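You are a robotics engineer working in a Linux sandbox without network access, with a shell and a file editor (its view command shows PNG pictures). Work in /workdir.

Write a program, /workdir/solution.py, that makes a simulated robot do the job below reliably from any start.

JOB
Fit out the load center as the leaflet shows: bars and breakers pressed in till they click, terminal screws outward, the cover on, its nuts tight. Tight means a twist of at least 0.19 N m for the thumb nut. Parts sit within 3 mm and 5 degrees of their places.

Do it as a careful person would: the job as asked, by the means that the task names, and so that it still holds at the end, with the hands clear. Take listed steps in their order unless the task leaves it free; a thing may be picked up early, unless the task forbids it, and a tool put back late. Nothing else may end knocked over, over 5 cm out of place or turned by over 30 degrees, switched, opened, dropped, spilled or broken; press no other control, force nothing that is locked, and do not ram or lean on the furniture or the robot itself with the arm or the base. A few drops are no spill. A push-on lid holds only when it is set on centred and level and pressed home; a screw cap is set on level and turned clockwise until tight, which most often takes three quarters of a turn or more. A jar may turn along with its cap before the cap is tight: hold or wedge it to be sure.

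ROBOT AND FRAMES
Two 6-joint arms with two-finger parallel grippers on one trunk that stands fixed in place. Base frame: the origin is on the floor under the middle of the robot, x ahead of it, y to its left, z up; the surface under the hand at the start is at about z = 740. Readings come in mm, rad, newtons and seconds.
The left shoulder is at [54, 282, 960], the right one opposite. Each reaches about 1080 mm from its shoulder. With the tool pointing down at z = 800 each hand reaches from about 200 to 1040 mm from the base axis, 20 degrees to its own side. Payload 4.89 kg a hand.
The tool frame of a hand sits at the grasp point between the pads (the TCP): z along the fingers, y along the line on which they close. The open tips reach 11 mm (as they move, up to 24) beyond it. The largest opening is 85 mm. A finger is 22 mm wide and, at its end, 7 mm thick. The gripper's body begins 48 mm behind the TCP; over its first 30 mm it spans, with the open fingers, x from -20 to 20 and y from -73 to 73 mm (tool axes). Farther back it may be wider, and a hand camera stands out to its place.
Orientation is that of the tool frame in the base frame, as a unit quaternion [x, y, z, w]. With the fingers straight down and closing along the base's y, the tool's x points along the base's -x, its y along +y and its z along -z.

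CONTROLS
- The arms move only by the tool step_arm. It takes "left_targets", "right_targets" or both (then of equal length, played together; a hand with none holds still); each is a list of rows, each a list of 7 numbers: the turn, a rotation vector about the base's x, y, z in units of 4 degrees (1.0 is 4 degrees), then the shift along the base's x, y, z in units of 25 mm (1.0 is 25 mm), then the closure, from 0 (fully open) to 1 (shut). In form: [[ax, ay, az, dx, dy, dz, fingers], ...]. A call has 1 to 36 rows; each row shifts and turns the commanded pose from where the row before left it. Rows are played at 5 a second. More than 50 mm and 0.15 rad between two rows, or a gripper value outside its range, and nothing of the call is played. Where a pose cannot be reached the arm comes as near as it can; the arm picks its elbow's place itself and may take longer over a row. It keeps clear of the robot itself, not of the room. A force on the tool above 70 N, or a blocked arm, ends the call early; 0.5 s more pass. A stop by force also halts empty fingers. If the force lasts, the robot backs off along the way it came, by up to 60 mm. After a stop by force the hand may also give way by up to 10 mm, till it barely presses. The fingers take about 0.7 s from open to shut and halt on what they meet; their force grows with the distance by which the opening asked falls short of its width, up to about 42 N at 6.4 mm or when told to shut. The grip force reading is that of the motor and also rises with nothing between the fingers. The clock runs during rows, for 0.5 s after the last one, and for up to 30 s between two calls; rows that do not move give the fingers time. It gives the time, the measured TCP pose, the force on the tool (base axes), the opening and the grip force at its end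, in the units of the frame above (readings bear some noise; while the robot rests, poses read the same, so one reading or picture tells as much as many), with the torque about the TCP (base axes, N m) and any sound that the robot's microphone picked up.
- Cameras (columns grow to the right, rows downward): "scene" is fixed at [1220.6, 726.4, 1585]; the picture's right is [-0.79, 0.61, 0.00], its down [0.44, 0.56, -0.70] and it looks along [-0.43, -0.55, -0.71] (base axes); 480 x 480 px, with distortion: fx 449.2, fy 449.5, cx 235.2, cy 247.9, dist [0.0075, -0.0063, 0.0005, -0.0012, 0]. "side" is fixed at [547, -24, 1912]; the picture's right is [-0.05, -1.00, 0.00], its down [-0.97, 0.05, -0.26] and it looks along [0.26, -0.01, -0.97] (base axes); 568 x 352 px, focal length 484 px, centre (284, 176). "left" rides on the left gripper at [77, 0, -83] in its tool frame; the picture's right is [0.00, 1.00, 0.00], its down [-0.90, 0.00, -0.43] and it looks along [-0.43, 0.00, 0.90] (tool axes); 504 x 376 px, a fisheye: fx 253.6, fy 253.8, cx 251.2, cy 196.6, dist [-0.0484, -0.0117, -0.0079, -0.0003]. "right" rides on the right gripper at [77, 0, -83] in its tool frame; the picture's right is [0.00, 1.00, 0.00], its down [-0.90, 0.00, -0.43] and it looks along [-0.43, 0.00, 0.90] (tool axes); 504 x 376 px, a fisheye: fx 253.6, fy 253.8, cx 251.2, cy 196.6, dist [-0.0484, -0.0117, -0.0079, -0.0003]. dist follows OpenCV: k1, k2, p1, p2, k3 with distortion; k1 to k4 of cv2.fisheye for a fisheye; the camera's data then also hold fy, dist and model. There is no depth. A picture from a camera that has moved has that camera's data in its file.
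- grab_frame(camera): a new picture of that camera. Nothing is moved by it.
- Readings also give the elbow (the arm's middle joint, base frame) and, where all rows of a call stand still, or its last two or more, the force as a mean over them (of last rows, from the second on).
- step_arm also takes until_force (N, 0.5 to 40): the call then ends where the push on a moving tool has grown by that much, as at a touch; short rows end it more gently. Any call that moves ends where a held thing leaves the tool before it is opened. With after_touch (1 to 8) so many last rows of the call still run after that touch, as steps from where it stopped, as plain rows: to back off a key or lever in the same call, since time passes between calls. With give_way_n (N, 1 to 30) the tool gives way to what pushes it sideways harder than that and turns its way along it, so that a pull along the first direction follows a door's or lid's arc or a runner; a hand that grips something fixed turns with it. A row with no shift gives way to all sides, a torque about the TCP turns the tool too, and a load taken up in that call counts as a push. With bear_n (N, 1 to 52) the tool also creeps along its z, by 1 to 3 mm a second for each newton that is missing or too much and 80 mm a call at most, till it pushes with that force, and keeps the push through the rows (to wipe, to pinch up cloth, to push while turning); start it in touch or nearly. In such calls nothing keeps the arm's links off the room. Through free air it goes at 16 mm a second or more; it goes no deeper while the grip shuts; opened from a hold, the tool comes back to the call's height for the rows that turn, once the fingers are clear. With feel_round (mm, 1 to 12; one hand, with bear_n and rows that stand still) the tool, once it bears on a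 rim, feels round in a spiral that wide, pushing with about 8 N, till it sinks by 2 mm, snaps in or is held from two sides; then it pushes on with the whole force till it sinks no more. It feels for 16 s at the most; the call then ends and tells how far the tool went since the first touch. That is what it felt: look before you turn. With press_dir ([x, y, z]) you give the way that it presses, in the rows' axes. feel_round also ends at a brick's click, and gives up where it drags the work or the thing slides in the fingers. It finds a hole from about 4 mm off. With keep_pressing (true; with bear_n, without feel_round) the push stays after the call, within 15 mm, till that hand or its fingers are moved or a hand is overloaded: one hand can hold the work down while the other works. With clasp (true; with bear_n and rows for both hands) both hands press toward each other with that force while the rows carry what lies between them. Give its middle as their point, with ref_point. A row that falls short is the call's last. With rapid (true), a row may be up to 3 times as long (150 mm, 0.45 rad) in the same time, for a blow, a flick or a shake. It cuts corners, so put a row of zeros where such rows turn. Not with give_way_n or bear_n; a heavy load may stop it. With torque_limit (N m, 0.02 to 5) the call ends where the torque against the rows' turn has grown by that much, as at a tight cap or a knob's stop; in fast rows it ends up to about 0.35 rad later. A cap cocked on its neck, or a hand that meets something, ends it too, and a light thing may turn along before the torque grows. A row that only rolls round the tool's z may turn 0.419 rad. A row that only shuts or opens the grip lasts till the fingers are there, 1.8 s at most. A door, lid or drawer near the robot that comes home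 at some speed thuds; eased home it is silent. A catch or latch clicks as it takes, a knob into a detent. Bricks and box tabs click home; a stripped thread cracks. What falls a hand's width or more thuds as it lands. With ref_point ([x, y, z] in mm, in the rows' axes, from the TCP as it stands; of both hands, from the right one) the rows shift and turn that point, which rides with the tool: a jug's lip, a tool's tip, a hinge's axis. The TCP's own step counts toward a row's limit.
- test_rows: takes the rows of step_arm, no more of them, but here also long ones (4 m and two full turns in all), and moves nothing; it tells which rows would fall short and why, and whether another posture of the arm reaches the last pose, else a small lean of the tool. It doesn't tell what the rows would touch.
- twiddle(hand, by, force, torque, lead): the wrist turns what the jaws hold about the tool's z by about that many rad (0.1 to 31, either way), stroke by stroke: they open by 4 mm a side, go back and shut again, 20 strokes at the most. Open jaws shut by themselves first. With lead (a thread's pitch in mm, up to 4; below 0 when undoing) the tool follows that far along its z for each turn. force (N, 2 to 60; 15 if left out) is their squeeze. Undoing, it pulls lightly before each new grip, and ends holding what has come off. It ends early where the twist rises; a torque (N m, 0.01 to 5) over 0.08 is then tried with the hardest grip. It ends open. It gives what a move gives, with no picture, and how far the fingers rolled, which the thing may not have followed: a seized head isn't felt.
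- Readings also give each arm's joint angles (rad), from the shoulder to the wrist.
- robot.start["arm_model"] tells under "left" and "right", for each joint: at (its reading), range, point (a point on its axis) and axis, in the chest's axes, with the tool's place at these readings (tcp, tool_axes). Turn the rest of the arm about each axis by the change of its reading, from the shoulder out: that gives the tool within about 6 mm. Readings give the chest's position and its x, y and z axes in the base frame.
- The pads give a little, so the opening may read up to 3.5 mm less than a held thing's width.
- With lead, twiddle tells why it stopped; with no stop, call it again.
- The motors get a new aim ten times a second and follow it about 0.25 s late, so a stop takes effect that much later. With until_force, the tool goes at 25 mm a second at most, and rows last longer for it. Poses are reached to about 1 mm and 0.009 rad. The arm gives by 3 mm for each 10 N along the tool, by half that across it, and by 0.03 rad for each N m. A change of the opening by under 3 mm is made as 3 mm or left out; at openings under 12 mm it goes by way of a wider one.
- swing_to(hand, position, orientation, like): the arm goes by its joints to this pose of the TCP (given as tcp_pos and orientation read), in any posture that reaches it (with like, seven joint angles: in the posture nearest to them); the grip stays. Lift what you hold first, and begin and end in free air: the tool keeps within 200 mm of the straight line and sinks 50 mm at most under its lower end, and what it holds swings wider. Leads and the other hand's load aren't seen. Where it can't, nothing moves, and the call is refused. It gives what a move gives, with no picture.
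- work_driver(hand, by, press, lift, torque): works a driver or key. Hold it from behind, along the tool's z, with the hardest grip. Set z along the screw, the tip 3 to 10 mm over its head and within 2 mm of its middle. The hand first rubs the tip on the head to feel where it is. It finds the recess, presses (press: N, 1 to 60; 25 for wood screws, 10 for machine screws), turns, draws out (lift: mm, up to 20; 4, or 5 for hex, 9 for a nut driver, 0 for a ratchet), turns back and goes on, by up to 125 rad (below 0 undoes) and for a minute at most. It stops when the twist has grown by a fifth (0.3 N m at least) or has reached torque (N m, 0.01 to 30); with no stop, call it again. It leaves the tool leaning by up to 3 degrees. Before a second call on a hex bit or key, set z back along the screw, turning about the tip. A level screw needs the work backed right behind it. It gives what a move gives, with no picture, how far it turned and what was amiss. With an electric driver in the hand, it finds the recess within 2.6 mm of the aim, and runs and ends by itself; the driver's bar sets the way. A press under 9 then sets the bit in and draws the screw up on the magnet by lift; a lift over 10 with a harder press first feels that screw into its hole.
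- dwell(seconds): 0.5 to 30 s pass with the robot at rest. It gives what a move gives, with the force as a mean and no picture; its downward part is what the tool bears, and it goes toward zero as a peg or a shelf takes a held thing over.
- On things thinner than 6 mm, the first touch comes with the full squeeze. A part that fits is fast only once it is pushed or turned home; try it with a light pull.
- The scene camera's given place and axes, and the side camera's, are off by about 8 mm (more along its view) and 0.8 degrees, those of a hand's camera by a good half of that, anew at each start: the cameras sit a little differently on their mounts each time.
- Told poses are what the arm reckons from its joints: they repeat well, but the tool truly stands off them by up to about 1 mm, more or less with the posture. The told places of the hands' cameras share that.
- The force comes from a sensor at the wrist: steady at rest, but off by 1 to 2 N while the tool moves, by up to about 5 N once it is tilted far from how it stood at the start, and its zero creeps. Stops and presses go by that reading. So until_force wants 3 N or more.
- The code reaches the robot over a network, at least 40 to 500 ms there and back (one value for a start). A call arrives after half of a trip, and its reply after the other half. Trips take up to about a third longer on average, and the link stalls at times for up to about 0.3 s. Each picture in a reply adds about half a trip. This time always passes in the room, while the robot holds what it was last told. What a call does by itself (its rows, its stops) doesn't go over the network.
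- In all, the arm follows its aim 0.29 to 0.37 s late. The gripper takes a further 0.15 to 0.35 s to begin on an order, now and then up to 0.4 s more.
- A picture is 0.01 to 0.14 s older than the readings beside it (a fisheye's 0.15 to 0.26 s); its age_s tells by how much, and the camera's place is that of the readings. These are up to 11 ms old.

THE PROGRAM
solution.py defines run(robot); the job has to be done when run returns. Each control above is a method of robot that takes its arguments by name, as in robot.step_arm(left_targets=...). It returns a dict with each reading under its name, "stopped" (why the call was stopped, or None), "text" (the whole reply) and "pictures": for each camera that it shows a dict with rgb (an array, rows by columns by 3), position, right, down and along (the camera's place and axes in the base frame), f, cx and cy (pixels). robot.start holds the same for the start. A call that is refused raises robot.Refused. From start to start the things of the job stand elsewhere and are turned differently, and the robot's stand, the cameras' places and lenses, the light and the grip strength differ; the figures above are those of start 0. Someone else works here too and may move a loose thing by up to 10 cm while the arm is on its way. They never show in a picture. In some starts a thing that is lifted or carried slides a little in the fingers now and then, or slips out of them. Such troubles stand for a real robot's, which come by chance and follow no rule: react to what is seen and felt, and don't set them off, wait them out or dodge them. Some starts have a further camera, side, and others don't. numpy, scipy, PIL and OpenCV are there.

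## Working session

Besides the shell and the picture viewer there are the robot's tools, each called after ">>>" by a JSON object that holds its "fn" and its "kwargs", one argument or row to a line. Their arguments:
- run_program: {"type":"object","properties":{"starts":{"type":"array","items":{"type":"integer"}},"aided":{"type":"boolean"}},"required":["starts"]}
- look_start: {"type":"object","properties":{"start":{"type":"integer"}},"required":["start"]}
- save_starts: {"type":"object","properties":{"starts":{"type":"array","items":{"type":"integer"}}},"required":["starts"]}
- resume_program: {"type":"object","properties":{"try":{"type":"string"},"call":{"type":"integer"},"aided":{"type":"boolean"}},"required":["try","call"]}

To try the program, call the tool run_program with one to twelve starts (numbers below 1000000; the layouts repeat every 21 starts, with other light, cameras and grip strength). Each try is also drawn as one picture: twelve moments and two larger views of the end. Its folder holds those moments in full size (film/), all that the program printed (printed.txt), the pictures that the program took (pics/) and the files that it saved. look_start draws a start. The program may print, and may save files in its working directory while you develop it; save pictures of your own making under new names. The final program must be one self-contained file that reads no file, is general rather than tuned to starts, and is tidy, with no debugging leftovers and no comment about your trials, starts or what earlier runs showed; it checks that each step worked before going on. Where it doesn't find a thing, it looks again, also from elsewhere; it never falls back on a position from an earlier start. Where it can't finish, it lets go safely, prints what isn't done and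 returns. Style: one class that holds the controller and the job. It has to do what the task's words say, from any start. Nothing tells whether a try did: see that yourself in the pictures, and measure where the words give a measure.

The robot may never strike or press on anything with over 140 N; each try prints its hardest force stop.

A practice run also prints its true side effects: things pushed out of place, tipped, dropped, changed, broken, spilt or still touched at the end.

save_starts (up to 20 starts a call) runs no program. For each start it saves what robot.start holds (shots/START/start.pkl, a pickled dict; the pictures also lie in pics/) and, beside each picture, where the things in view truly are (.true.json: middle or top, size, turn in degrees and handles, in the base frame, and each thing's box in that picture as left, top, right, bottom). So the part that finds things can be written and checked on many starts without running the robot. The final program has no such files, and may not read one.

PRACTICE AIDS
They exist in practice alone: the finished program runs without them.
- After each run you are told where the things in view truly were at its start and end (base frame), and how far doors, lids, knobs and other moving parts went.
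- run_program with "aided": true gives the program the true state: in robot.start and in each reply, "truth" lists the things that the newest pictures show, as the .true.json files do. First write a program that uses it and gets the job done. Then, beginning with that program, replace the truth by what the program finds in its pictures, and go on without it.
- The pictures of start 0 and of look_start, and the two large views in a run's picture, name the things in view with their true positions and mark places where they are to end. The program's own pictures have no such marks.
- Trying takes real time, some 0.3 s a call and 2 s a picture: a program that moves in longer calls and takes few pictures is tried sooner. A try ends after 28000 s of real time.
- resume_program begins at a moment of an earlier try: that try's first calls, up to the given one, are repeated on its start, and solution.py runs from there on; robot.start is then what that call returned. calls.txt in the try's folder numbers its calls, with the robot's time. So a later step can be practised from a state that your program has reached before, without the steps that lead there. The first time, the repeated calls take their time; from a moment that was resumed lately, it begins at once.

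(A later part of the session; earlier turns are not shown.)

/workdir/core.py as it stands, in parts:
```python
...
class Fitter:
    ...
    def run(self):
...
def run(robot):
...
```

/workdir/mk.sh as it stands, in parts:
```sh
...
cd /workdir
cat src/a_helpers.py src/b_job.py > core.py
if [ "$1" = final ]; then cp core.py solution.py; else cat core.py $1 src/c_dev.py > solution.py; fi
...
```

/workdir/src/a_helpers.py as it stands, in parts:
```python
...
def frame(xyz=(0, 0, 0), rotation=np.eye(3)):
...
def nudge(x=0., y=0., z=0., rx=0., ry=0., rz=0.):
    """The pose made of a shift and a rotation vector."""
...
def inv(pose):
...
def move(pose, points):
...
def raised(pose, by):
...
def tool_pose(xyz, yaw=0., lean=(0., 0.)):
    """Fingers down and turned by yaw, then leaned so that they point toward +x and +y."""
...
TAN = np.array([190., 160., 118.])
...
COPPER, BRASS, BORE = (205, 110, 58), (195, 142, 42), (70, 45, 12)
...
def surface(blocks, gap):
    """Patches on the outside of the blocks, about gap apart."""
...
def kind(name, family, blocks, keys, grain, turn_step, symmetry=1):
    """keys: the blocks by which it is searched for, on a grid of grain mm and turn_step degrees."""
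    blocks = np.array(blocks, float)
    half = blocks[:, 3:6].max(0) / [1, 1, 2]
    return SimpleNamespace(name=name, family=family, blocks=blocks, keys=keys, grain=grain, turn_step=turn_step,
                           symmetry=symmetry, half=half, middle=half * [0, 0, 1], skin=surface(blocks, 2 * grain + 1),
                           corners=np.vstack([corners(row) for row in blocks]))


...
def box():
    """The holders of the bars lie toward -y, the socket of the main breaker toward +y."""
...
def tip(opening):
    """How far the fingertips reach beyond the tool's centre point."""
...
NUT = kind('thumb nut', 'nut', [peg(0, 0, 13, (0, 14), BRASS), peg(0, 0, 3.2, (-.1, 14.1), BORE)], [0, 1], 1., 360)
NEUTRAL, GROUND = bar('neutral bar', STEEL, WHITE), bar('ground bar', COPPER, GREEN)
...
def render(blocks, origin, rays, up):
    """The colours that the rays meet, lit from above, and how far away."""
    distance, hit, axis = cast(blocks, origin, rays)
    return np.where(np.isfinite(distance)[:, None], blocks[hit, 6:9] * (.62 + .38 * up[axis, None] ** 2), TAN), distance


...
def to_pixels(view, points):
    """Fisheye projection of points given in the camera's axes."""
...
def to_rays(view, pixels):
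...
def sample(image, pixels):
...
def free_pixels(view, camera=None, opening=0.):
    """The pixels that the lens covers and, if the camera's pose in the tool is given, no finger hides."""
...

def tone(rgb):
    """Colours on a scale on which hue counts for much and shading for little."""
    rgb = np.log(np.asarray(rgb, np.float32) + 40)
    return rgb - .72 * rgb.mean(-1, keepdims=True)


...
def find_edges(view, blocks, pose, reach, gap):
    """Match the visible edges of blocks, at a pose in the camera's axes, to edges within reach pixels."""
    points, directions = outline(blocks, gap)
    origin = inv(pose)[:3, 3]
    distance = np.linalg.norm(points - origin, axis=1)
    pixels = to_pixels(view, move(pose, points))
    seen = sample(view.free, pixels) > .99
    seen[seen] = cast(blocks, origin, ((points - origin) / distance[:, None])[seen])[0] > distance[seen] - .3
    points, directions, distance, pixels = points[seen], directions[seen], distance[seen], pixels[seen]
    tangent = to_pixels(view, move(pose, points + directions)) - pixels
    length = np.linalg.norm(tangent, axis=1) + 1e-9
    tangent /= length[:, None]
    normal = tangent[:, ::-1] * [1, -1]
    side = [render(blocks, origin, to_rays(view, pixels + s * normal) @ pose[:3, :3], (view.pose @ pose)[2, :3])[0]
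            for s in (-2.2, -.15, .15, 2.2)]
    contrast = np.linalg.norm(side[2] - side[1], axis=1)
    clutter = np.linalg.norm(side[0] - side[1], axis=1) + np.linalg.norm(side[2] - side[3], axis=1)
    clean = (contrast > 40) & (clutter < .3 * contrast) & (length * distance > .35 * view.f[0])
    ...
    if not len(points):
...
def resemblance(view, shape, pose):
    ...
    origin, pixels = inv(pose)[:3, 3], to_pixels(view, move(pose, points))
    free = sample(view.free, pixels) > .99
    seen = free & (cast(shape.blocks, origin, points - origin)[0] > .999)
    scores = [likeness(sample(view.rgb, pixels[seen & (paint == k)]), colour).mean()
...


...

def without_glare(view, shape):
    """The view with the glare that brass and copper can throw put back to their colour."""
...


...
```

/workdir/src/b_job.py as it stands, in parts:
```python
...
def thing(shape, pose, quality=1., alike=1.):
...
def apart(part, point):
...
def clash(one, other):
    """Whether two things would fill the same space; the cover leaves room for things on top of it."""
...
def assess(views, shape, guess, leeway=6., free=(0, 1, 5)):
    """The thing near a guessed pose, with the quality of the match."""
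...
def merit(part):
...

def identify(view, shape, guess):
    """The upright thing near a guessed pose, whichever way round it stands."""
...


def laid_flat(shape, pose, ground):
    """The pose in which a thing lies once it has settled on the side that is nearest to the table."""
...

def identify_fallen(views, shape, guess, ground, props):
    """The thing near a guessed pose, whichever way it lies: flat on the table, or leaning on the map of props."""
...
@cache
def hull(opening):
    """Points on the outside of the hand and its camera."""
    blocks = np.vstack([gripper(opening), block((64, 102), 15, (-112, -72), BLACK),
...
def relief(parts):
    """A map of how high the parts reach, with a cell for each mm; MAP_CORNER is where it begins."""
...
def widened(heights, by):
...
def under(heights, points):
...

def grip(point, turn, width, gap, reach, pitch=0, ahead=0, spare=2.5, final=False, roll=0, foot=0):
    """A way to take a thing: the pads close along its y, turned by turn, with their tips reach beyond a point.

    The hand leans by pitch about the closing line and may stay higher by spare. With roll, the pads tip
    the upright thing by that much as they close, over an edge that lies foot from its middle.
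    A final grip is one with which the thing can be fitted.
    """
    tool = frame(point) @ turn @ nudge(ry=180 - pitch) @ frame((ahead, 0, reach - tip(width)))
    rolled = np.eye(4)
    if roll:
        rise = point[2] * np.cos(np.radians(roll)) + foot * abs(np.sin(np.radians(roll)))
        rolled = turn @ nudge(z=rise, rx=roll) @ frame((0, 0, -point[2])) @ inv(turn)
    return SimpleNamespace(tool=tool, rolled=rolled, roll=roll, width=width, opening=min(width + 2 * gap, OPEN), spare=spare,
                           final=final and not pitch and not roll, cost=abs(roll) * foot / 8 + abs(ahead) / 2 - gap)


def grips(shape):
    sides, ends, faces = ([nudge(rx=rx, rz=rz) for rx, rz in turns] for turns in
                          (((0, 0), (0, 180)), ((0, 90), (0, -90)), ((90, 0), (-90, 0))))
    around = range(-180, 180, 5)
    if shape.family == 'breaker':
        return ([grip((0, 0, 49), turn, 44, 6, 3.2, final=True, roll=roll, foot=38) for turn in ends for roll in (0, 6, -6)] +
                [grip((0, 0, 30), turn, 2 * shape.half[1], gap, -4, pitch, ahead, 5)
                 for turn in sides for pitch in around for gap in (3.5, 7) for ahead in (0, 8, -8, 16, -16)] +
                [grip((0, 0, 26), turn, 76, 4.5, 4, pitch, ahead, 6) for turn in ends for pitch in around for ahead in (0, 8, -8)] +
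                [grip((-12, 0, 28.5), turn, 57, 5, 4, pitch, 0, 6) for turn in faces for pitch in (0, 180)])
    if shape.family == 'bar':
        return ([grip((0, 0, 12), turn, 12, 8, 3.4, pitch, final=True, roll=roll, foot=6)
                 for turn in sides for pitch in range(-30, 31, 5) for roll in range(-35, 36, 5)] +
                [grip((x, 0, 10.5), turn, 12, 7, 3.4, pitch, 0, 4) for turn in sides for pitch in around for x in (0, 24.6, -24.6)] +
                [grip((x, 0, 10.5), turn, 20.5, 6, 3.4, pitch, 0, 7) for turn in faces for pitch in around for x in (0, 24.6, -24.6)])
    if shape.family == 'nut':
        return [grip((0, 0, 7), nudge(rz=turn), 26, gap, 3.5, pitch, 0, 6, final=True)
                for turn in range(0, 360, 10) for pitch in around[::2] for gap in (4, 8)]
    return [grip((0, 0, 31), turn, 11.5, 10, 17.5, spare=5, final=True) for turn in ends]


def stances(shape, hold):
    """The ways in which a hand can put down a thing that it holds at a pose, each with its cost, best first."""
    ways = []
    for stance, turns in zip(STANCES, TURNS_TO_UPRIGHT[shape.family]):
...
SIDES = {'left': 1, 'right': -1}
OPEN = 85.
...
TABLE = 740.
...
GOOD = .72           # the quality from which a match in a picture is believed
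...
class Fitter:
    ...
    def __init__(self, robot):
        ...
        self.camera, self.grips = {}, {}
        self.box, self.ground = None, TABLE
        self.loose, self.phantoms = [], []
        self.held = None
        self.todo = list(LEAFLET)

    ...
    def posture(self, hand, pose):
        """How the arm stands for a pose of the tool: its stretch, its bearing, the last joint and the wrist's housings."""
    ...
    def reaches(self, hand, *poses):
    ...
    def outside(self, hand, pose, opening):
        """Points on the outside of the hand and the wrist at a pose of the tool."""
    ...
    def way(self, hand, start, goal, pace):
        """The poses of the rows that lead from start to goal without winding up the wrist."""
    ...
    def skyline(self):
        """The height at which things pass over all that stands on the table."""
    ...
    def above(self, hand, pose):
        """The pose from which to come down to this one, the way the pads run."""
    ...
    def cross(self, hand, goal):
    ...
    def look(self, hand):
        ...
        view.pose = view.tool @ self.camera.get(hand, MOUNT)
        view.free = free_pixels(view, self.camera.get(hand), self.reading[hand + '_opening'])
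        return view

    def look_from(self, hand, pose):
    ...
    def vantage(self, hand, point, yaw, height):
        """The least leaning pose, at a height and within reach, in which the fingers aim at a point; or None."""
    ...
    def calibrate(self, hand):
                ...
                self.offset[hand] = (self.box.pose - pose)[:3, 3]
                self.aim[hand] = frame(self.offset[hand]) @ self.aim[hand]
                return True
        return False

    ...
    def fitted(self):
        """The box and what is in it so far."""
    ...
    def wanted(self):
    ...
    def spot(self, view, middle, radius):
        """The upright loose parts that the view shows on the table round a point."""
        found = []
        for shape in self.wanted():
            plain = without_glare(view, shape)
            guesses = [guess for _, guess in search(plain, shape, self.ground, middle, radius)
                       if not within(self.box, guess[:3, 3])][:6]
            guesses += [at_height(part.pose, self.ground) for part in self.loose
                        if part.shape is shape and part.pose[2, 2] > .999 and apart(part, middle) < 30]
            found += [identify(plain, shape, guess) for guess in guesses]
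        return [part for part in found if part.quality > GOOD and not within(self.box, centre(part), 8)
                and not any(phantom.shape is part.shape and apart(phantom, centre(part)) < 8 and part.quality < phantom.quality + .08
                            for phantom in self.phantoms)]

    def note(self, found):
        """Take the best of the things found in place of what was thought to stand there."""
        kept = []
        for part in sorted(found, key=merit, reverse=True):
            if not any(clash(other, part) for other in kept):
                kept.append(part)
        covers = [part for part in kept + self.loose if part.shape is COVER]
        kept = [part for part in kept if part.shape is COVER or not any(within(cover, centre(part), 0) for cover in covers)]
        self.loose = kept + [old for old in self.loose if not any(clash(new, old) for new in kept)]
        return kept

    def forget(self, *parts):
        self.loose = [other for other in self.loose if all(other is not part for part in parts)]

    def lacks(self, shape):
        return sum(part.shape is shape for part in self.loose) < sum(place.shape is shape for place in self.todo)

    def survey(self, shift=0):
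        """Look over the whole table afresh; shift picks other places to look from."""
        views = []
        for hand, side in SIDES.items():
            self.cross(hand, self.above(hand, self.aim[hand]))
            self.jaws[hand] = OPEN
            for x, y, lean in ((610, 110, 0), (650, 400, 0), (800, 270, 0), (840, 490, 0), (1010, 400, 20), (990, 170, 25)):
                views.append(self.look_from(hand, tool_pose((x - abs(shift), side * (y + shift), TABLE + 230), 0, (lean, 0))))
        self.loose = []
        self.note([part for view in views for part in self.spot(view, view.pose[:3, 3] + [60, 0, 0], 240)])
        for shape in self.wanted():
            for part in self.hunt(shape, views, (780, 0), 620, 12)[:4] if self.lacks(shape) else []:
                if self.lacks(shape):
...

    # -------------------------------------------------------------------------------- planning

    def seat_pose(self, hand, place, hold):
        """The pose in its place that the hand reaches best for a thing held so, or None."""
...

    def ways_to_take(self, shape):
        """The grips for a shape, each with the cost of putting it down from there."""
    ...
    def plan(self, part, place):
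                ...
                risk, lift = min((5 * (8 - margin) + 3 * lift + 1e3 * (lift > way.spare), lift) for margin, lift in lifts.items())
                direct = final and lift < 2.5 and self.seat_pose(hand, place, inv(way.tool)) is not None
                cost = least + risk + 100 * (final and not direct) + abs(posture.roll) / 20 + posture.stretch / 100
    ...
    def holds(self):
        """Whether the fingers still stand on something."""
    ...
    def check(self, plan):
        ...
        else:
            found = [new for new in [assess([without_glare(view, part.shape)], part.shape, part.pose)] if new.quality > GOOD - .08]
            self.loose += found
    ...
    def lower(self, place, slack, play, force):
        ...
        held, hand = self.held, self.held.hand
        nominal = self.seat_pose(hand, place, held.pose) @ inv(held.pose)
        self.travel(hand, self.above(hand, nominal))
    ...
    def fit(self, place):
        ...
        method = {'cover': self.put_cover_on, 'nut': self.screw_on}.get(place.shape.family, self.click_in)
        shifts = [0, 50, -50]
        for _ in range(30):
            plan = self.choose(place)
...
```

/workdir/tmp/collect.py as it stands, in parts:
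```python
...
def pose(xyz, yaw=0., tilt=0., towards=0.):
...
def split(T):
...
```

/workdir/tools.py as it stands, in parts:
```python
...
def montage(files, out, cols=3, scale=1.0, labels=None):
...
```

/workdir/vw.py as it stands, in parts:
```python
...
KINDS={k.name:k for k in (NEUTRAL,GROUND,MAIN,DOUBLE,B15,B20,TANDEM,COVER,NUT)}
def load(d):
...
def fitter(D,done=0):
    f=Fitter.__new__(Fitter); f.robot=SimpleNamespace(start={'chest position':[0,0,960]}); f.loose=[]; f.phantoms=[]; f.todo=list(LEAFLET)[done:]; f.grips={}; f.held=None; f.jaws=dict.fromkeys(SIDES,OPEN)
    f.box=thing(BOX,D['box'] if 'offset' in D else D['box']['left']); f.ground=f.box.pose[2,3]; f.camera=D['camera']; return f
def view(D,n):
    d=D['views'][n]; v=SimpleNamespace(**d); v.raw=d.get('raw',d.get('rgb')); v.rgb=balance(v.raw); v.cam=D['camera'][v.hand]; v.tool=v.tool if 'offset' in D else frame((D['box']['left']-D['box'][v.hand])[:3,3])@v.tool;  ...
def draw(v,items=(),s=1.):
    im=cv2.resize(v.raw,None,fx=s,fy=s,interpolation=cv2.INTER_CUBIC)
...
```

View /workdir/tmp/m1.png

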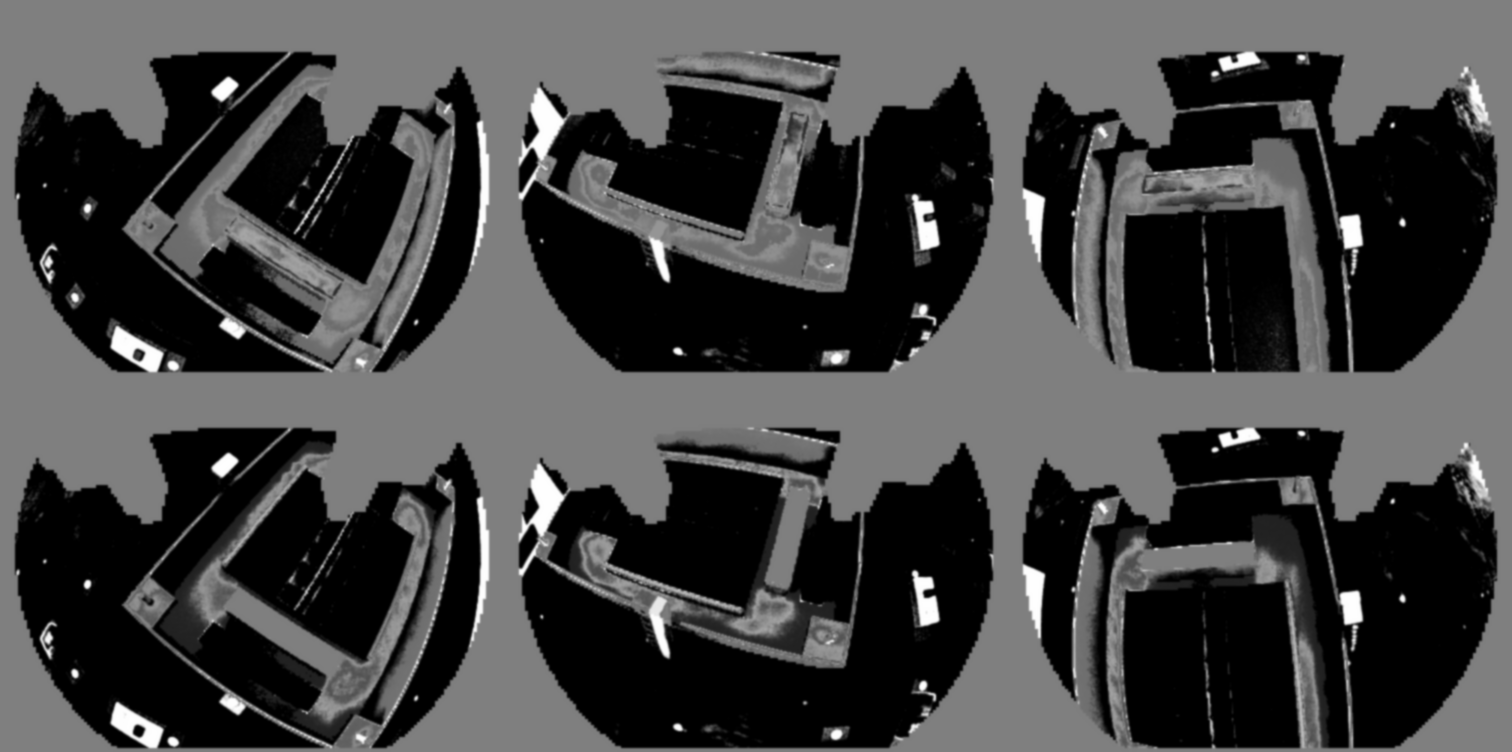

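```bash
cd /workdir && python3 - <<'E'
s=open('src/a_helpers.py').read()
def rep(a,b):
    global s
    assert s.count(a)==1,(a,s.count(a)); s=s.replace(a,b)
def between(a,b,new):
    global s
    i=s.index(a); j=s.index(b,i) if b else len(s); s=s[:i]+new+s[j:]
rep("""def tone(rgb):""",'''def unhidden(view, pixels, distance):
    """Which points, given by their pixels and distances, are hidden neither by the fingers nor by known things."""
    return (sample(view.free, pixels) > .99) & (distance < sample(view.behind, pixels)[..., 3] + 4)


def tone(rgb):''')
rep("""    seen = sample(view.free, pixels) > .99
    seen[seen]""","""    seen = unhidden(view, pixels, distance)
    seen[seen]""")
rep("""    side = [render(blocks, origin, to_rays(view, pixels + s * normal) @ pose[:3, :3], (view.pose @ pose)[2, :3])[0]
            for s in (-2.2, -.15, .15, 2.2)]
""","""    side = []
    for s in (-2.2, -.15, .15, 2.2):
        colour, depth = render(blocks, origin, to_rays(view, pixels + s * normal) @ pose[:3, :3], (view.pose @ pose)[2, :3])
        side.append(np.where(np.isfinite(depth)[:, None], colour, sample(view.behind, pixels + 2.2 * np.sign(s) * normal)[:, :3]))
""")
rep("""    return np.where(np.isfinite(distance)[:, None], blocks[hit, 6:9] * (.62 + .38 * up[axis, None] ** 2), TAN), distance
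""","""    return blocks[hit, 6:9] * (.62 + .38 * up[axis, None] ** 2), distance
""")
rep("""    free = sample(view.free, pixels) > .99
    seen = free &""","""    free = unhidden(view, pixels, np.linalg.norm(points - origin, axis=1))
    seen = free &""")
between("def without_glare",None,'''def altered(record, **changes):
    return SimpleNamespace(**{**vars(record), **changes})


def without_glare(view, shape):
    """The view with the glare that brass and copper can throw put back to their colour."""
    red, green, blue = np.moveaxis(view.raw.astype(int), -1, 0)
    if shape is NUT:
        glare, colour = cv2.dilate(np.uint8(green > 240), np.ones((2, 2), np.uint8)) > 0, BRASS
    elif shape is GROUND:
        glare, colour = (red > 240) & (red > blue + 70) & (red > green + 15), COPPER
    else:
        return view
    return altered(view, rgb=np.where(glare[..., None], np.float32(colour), view.rgb))


def centre(part):
    return move(part.pose, part.shape.middle)


def with_backdrop(view, parts, ground, memories=()):
    """The view with the colours and distances that it would show if only the known parts stood on the table.

    The colours come from remembered views that saw the same points, else from the blocks.
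    """
    height, width = view.free.shape
    grid = np.stack(np.meshgrid(np.arange(.5, width, 2), np.arange(.5, height, 2)), -1)
    rays, origin = to_rays(view, grid) @ view.pose[:3, :3].T, view.pose[:3, 3]
    known = np.float32(np.dstack([np.broadcast_to(TAN, rays.shape), (origin[2] - ground) / np.maximum(-rays[..., 2], .1)]))
    for part in parts:
        near = np.linalg.norm(np.cross(rays, centre(part) - origin), axis=-1) < np.linalg.norm(part.shape.half)
        drawn = np.c_[render(part.shape.blocks, move(inv(part.pose), origin), rays[near] @ part.pose[:3, :3], part.pose[2, :3])]
        known[near] = np.where(drawn[:, 3:] < known[near][:, 3:], drawn, known[near])
    points, seen, least = origin + rays * known[..., 3:], tone(sample(view.rgb, grid)), np.inf
    for old in memories:
        local = np.float32(move(inv(old.pose), points))
        pixels = to_pixels(old, local)
        colour, gap = sample(old.rgb, pixels), sample(old.behind, pixels)[..., 3] - np.linalg.norm(local, axis=-1)
        miss = np.where((sample(old.free, pixels) > .99) & (np.abs(gap) < 6), np.linalg.norm(tone(colour) - seen, axis=-1), np.inf)
        known[miss < least, :3], least = colour[miss < least], np.minimum(least, miss)
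    return altered(view, behind=cv2.resize(known, (width, height), interpolation=cv2.INTER_NEAREST))


def evidence(view, shape):
    """For each colour of a shape, how much better it explains each pixel than the backdrop does, from -1 to 1."""
    seen = tone(view.rgb)

    def distance(colour, shades):
        return np.min([np.linalg.norm(seen - tone(colour * shade), axis=-1) for shade in shades], 0)
    rival = np.minimum(distance(view.behind[..., :3], (.6, .8, 1.05)), .4)
    layers = [np.clip((rival - distance(colour, (TAN / 340, .55, .8, 1.1))) / .12, -1, 1) for colour in shape.skin.colours]
    return np.stack([cv2.GaussianBlur(layer * view.free, (0, 0), 1) for layer in layers])


def support(view, layers, points, paint):
    """The evidence for points of given colours, and the rays from the camera to them."""
    rays = np.float32(points - view.pose[:3, 3])
    pixels = np.int32(to_pixels(view, rays @ np.float32(view.pose[:3, :3])) + .5)
    column, row = np.clip(pixels[..., 0], 0, layers.shape[2] - 1), np.clip(pixels[..., 1], 0, layers.shape[1] - 1)
    distance = np.linalg.norm(rays, axis=-1)
    return layers[paint, row, column] * (distance < view.behind[row, column, 3] + 5), rays / distance[..., None]


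def clues(sights, shape, middle, radius):
    """The points round a spot on the table at which several (view, evidence) show the key colour, best first."""
    ticks = np.arange(-radius, radius, 4.)
    grid = middle + np.stack(np.meshgrid(ticks, ticks, (6, 13, 22, 32, 42, 52, 64, 78, 92, 106), indexing='ij'), -1)
    votes = np.sort([support(view, layers, grid, shape.key)[0] for view, layers in sights], 0)
    scores = cv2.GaussianBlur(votes[-2] + np.maximum(votes, -.4).sum(0) / 3, (0, 0), 1)
    best = scores.max(-1)
    peaks = (best == cv2.dilate(best, np.ones((17, 17), np.uint8))) & (best > .2)
    return [grid[i, j, scores[i, j].argmax()] for i, j in sorted(zip(*np.nonzero(peaks)), key=lambda peak: -best[peak])]


def agreement(sights, shape, turns, places, count, floor):
    """How much of the evidence a thing explains at each of many poses, by about count patches of its skin.

    Patches that would lie under the map of heights called floor count against it.
    """
    skin, total = shape.skin, 0
    some = slice(None, None, len(skin.areas) // count + 1)
    points = np.float32(skin.points[some] @ turns.swapaxes(1, 2) + places[:, None])
    normals = np.float32(skin.normals[some] @ turns.swapaxes(1, 2))
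    for view, layers in sights:
        value, rays = support(view, layers, points, skin.paint[some])
        total += value * np.maximum(-(normals * rays).sum(-1), 0) * 4 / len(sights)
    return (total - 2 * (points[..., 2] < under(floor, points) - 3)) @ skin.areas[some] / skin.areas[some].sum()


def rummage(sights, shape, clue, ground, floor):
    """A few poses, however tipped, that best explain the evidence round a clue."""
    random, keyed = np.random.default_rng(0), shape.skin.points[shape.skin.paint == shape.key] - shape.middle
    turns = Rotation.random(6000, random_state=0).as_matrix()
    spots = clue - (turns @ random.choice(keyed, 6000)[..., None])[..., 0]
    for step, kept in enumerate((120, 120, 80, 80, 50, 50, 30, 30, 20, 20, 12, 12, 8, 8, 4)):
        brood, spread = min(1 + 9 * step, 12), .84 ** step
        noise = random.normal(size=(len(spots), brood, 6)) * (np.arange(brood) > 0)[:, None] * spread
        swing = Rotation.from_rotvec(noise[..., 3:].reshape(-1, 3) * 12 / shape.half.max()).as_matrix()
        turns, spots = swing @ np.repeat(turns, brood, 0), (spots[:, None] + 7 * noise[..., :3]).reshape(-1, 3)
        spots[:, 2] = np.maximum(spots[:, 2], ground - (turns[:, 2] @ (shape.corners - shape.middle).T).min(1))
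        scores = agreement(sights, shape, turns, spots - turns @ shape.middle, 120 if step < 4 else 400, floor)
        best = scores.reshape(-1, brood).argmax(1) + np.arange(0, len(scores), brood)
        best = best[np.argsort(-scores[best])[:kept]]
        turns, spots = turns[best], spots[best]
    return [frame(spot - turn @ shape.middle, turn) for turn, spot in zip(turns, spots)]
''')
rep("""    half = blocks[:, 3:6].max(0) / [1, 1, 2]
    return SimpleNamespace(name=name, family=family, blocks=blocks, keys=keys, grain=grain, turn_step=turn_step,
                           symmetry=symmetry, half=half, middle=half * [0, 0, 1], skin=surface(blocks, 2 * grain + 1),
""","""    half, skin = blocks[:, 3:6].max(0) / [1, 1, 2], surface(blocks, 2 * grain + 1)
    return SimpleNamespace(name=name, family=family, blocks=blocks, keys=keys, grain=grain, turn_step=turn_step,
                           symmetry=symmetry, half=half, middle=half * [0, 0, 1], skin=skin,
                           key=(skin.colours == blocks[0, 6:9]).all(1).argmax(),
""")
open('src/a_helpers.py','w').write(s)

s=open('src/b_job.py').read()
between('def identify_fallen','@cache\ndef hull','''def identify_fallen(sights, shape, guesses, ground, floor):
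    """The thing near the guessed poses, whichever way it lies: flat on the table, or on what the floor map holds."""
    views, props, middle = [view for view, _ in sights], widened(floor, 4), frame(shape.middle)

    def judged(pose, free=(0, 1, 5)):
        part = assess(views, shape, pose, 5, free)
        part.explains = agreement(sights, shape, part.pose[None, :3, :3], part.pose[None, :3, 3], 400, floor)[0]
        return part
    starts = {'breaker': [nudge(rz=180)], 'bar': [nudge(rx=roll) for roll in (45, 90, 135, 180, 225, 270, 315)]}
    tipped = max((judged(pose, range(6)) for pose in guesses), key=worth)
    variants = [tipped.pose @ middle @ start @ inv(middle) for start in [nudge(), *starts.get(shape.family, [])]]
    tipped = max([tipped] + [judged(pose, range(6)) for pose in variants], key=worth)
    flat = max((judged(laid_flat(shape, pose, ground)) for pose in variants + guesses[:1]), key=worth)
    skin = move(tipped.pose, shape.skin.points)
    return tipped if (under(props, skin) > skin[:, 2] - 6).any() and worth(tipped) > worth(flat) + .08 else flat


''')
rep('''def identify(view''','''def worth(part):
    return merit(part) + part.explains


def identify(view''')
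between("def grip(","def stances",'''def grip(point, turn, width, gap, reach, pitch=0, ahead=0, spare=2.5, final=False, roll=0, foot=0):
    """A way to take a thing: the pads close along its y, turned by turn, with their tips reach beyond a point.

    The hand leans by pitch about the closing line and may stay higher by spare. With roll, the pads tip
    the upright thing by that much as they close, over an edge that lies foot from its middle.
    A final grip is one with which the thing may be fitted.
    """
    tool = frame(point) @ turn @ nudge(ry=180 - pitch) @ frame((ahead, 0, reach - tip(width)))
    rolled = np.eye(4)
    if roll:
        rise = point[2] * np.cos(np.radians(roll)) + foot * abs(np.sin(np.radians(roll)))
        rolled = turn @ nudge(z=rise, rx=roll) @ frame((0, 0, -point[2])) @ inv(turn)
    return SimpleNamespace(tool=tool, rolled=rolled, roll=roll, width=width, opening=min(width + 2 * gap, OPEN), spare=spare,
                           final=final, cost=abs(roll) * foot / 8 + abs(ahead) / 2 - gap)


def grips(shape):
    sides, ends, faces = ([nudge(rx=rx, rz=rz) for rx, rz in turns] for turns in
                          (((0, 0), (0, 180)), ((0, 90), (0, -90)), ((90, 0), (-90, 0))))
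    around = range(-180, 180, 5)
    if shape.family == 'breaker':
        return ([grip((0, 0, 49), turn, 44, 6, 3.2 - abs(pitch) / 5, pitch, final=True, roll=roll, foot=38)
                 for turn in ends for roll in (0, 6, -6) for pitch in range(-15, 16, 5)] +
                [grip((0, 0, 30), turn, 2 * shape.half[1], gap, -4, pitch, ahead, 5, abs(pitch) < 26 and not ahead)
                 for turn in sides for pitch in around for gap in (3.5, 5.5) for ahead in (0, 8, -8, 16, -16, 26, -26)] +
                [grip((0, 0, 26), turn, 76, 4.5, 4, pitch, ahead, 6) for turn in ends for pitch in around for ahead in (0, 8, -8)] +
                [grip((-12, 0, 28.5), turn, 57, 5, 4, pitch, 0, 6) for turn in faces for pitch in range(0, 181, 10)] +
                [grip((-30, 0, 22.5), turn, 45, 5, 4, pitch, 0, 4) for turn in faces for pitch in range(60, 121, 10)])
    if shape.family == 'bar':
        return ([grip((0, 0, 12), turn, 12, 8, 3.4, pitch, final=True, roll=roll, foot=6)
                 for turn in sides for pitch in range(-30, 31, 5) for roll in range(-35, 36, 5)] +
                [grip((x, 0, 10.5), turn, width, gap, 3.4, pitch, 0, spare)
                 for turns, width, spare in ((sides, 12, 4), (faces, 20.5, 7)) for turn in turns
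                 for pitch in around for gap in (3.5, 6.5) for x in (0, 24.6, -24.6, 40, -40)])
    if shape.family == 'nut':
        return [grip((0, 0, 7), nudge(rz=turn), 26, gap, 3.5, pitch, 0, 5, not pitch)
                for turn in range(0, 360, 10) for pitch in around[::2] for gap in (4, 8)]
    return [grip((0, 0, 31), turn, 11.5, 10, 17.5, spare=5, final=True) for turn in ends]


''')
rep("        self.loose, self.phantoms = [], []\n","        self.loose, self.phantoms, self.memories = [], [], []\n")
rep("""        view.free = free_pixels(view, self.camera.get(hand), self.reading[hand + '_opening'])
""","""        view.free = free_pixels(view, self.camera.get(hand), self.reading[hand + '_opening'])
        view.behind = np.tile(np.float32([*TAN, 1e4]), (*view.free.shape, 1))
""")
rep("""                self.aim[hand] = frame(self.offset[hand]) @ self.aim[hand]
""","""                self.aim[hand] = frame(self.offset[hand]) @ self.aim[hand]
                self.box_views += [altered(each, pose=frame(self.offset[hand]) @ each.tool @ self.camera[hand]) for each in views]
""")
rep("        self.box, self.ground = None, TABLE\n","        self.box, self.box_views, self.ground = None, [], TABLE\n")
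between("        for shape in self.wanted():\n            for part in self.hunt","    # -------------------------------------------------------------------------------- planning",'''        for shape in self.wanted():
            for part in self.hunt(shape, views, (780, 0), 620, 8)[:3] if self.lacks(shape) else []:
                if self.lacks(shape):
                    self.examine(shape, centre(part))
        if not self.memories and not any(map(self.lacks, self.wanted())):
            self.memories = [with_backdrop(view, self.loose + self.fitted(), self.ground) for view in views + self.box_views]

    def against_known(self, view, part):
        """The view as it serves to find a part among all the others."""
        others = [other for other in self.loose if other is not part] + self.fitted()
        return without_glare(with_backdrop(view, others, self.ground, self.memories), part.shape)

    def hunt(self, shape, views, middle, radius, count):
        """Up to count things of a shape, however they lie, that would explain what the known ones don't; best first."""
        sights = [(view, evidence(view, shape)) for view in (self.against_known(view, thing(shape, None)) for view in views)]
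        floor, found = cv2.erode(relief(self.loose + self.fitted()), np.ones((3, 3), np.uint8)), []
        for clue in [clue for clue in clues(sights, shape, np.r_[middle[:2], self.ground], radius) if 420 < clue[0] < 1130][:count]:
            nearest = sorted(sights, key=lambda sight: -sight[0].pose[:3, 2] @ (clue - sight[0].pose[:3, 3])
                             / np.sum((clue - sight[0].pose[:3, 3]) ** 2))[:4]
            found.append(identify_fallen(nearest, shape, rummage(nearest, shape, clue, self.ground, floor), self.ground, floor))
        return sorted([part for part in found if part.explains > .02], key=worth, reverse=True)

    def look_round(self, point, turns):
        """Views of a point from several sides, by the hand that is nearer to it."""
        point = np.r_[point[:2], self.ground + 20]
        hand = min(SIDES, key=lambda hand: self.posture(hand, tool_pose(point)).stretch)
        heading = self.posture(hand, tool_pose(point)).heading
        poses = [self.vantage(hand, point, heading + turn, self.skyline() + 60) for turn in turns]
        self.cross(hand, self.above(hand, self.aim[hand]))
        self.jaws[hand] = OPEN
        return [self.look_from(hand, pose) for pose in poses if pose is not None]

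    def examine(self, shape, point):
        """Look from all sides for a thing near a point, however it lies, and note the things round it. Returns it or None."""
        self.loose = [part for part in self.loose if part.shape is not shape or apart(part, point) > 20]
        for turns in ((120, 0, -120), (-150, -50, 50, 150)):
            views = self.look_round(point, turns)
            if len(views) < 2:
                return None
            self.note([part for view in views for part in self.spot(view, point, 160) if part.shape is not shape])
            part = next(iter(self.hunt(shape, views, point, 170, 4)), None)
            if part and part.quality > GOOD + .08 and apart(part, point) < 80:
                break
            point = centre(part) if part else point
        if part is None or part.quality < GOOD - .15:
            return None
        self.forget(*[other for other in self.loose if clash(part, other)])
        self.loose.append(part)
        return part

''')
between("    def seat_pose","    def ways_to_take",'''    def seat_pose(self, hand, place, hold, opening):
        """The tool's pose for fitting a thing held so, with room to let go of it; or None."""
        turns = range(0, 360, 15 if place.shape is NUT else 360 // place.shape.symmetry)
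        tools = [self.box.pose @ place.pose @ nudge(rz=turn) @ inv(hold) for turn in turns]
        for tool in sorted(tools, key=lambda tool: abs(self.posture(hand, tool).roll)):
            if self.reaches(hand, tool, raised(tool, 90 - place.pose[2, 3])):
                points = self.outside(hand, tool, opening)
                if (points[:, 2] > under(self.inside, points)).all():
                    return tool
        return None

''')
rep("self.seat_pose(hand, place, inv(way.tool)) is not None","self.seat_pose(hand, place, inv(tool) @ raised(part.pose @ way.rolled, -lift), way.opening) is not None")
rep("nominal = self.seat_pose(hand, place, held.pose) @ inv(held.pose)","nominal = self.seat_pose(hand, place, held.pose, held.grip.opening)")
rep("""        shifts = [0, 50, -50]
""","""        shifts, self.inside = [0, 50, -50], widened(relief(self.fitted()), 3)
""")
rep("        self.held = None\n        self.todo","        self.held, self.inside = None, None\n        self.todo")
rep("assess([without_glare(view, part.shape)], part.shape, part.pose)","assess([self.against_known(view, part)], part.shape, part.pose)")
open('src/b_job.py','w').write(s)
v=open('vw.py').read()
v=v.replace("v.free=free_pixels(v,v.cam,v.w); return v","v.free=free_pixels(v,v.cam,v.w); v.behind=np.tile(np.float32([*TAN,1e4]),(*v.free.shape,1)); return v")
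v=v.replace("f.held=None;","f.held=None; f.memories=[];")
open('vw.py','w').write(v)
E
./mk.sh; grep -c look runs/012_start4/log.txt; grep 'look\|survey\|calibrate' runs/012_start4/log.txt | head -40 | cut -c1-60 | tr '\n' ';'
```

```text
35
calibrate t0 call 0 left; . 4 look 0; . 7 look 1; . 10 look 2; . 13 look 3; . 16 look 4; . 19 look 5; . 22 look 6; . 25 look 7;=> calibrate True;calibrate t53 call 29 right; . 33 look 8; . 36 look 9; . 39 look 10; . 42 look 11; . 45 look 12; . 48 look 13; . 51 look 14; . 54 look 15;=> calibrate True; survey t109 call 58 0;  . 62 look 16;  . 65 look 17;  . 68 look 18;  . 71 look 19;  . 74 look 20;  . 77 look 21;  . 81 look 22;  . 84 look 23;  . 87 look 24;  . 90 look 25;  . 93 look 26;  . 96 look 27;  . 100 look 28;   . 107 look 29;  . 116 look 30;  . 131 look 31;  look_round t288 call 131 right [589.7   0.8 740.1];   . 134 look 32;  . 137 look 33;
```

```bash
cd /workdir && cat >> vw.py <<'E'
E
python3 - <<'E'
v=open('vw.py').read()
v=v.replace("def draw(","""def remember(f,run):
    D=load(run); V=[view(D,n) for n in range(16,28)]; c='tmp/loose_%s.pkl'%run.split('/')[-1]
    import os
    if not os.path.exists(c):
        g=fitter(D); g.note([p for v in V for p in g.spot(v,v.pose[:3,3]+[60,0,0],240)]); pickle.dump([(p.shape.name,p.pose,p.quality,p.alike) for p in g.loose],open(c,'wb'))
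    f.loose=[thing(KINDS[n],p,q,a) for n,p,q,a in pickle.load(open(c,'rb'))]
    f.memories=[with_backdrop(v,f.loose+[f.box],f.ground) for v in V+[view(D,n) for n in [*range(2,8),*range(10,16)]]]
def show(p): return '%s %s x%s up%s q %.2f a %.2f e %.2f'%(p.shape.name,centre(p).round(1),p.pose[:3,0].round(2).tolist(),p.pose[2,:3].round(2).tolist(),p.quality,p.alike,getattr(p,'explains',0))
def crop(v,P,items,s=3,r=70):
    im=draw(v,[(b,inv(v.pose)@M,c) for b,M,c in items],s)[::-1,::-1]; c=(to_pixels(v,move(inv(v.pose),P))*s).astype(int); c=np.clip(c,0,np.array(im.shape[1::-1])-1); im=cv2.copyMakeBorder(im,r*s,r*s,r*s,r*s,0); return im[c[1]:c[1]+2*r*s,c[0]:c[0]+2*r*s][::-1,::-1].copy()
def draw(""")
open('vw.py','w').write(v)
E
cat > tmp/t_ev.py <<'E'
import sys,time,os; sys.path.insert(0,'/workdir')
from vw import *
np.set_printoptions(precision=1,suppress=True)
D=load('runs/015_start4'); f=fitter(D); remember(f,'runs/012_start4')
f.loose=[p for p in f.loose if p.shape is not NEUTRAL]
V=[view(D,n) for n in (23,24,25)]
t=time.time(); R=f.hunt(NEUTRAL,V,(765,-82),170,4); print(time.time()-t)
for p in R: print(show(p))
W=[f.against_known(v,thing(NEUTRAL,None)) for v in V]
ims=[np.uint8(np.clip(w.behind[::-1,::-1,2::-1],0,255)).copy() for w in W]
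for w in W: ims.append(cv2.cvtColor(np.uint8(127+127*evidence(w,NEUTRAL)[1])[::-1,::-1].copy(),cv2.COLOR_GRAY2BGR))
if R: ims+=[crop(v,centre(R[0]),[(NEUTRAL.blocks,R[0].pose,(255,0,0))],3,60) for v in V]
montage(ims,'tmp/m1.png',3)
V=[view(D,n) for n in range(26,38)]
t=time.time(); R=f.hunt(NEUTRAL,V,(780,0),620,8); print(time.time()-t)
for p in R: print(show(p))
E
python3 tmp/t_ev.py
```

```text
3.124607801437378
neutral bar [694.4 -24.5 789.6] x[-0.3, 0.16, -0.94] up[-0.94, 0.32, 0.13] q 0.83 a 0.81 e 0.11
6.676063537597656
neutral bar [694.4 -24.4 790.9] x[-0.31, 0.15, -0.94] up[-0.94, 0.32, 0.12] q 0.97 a 0.68 e 0.25
```

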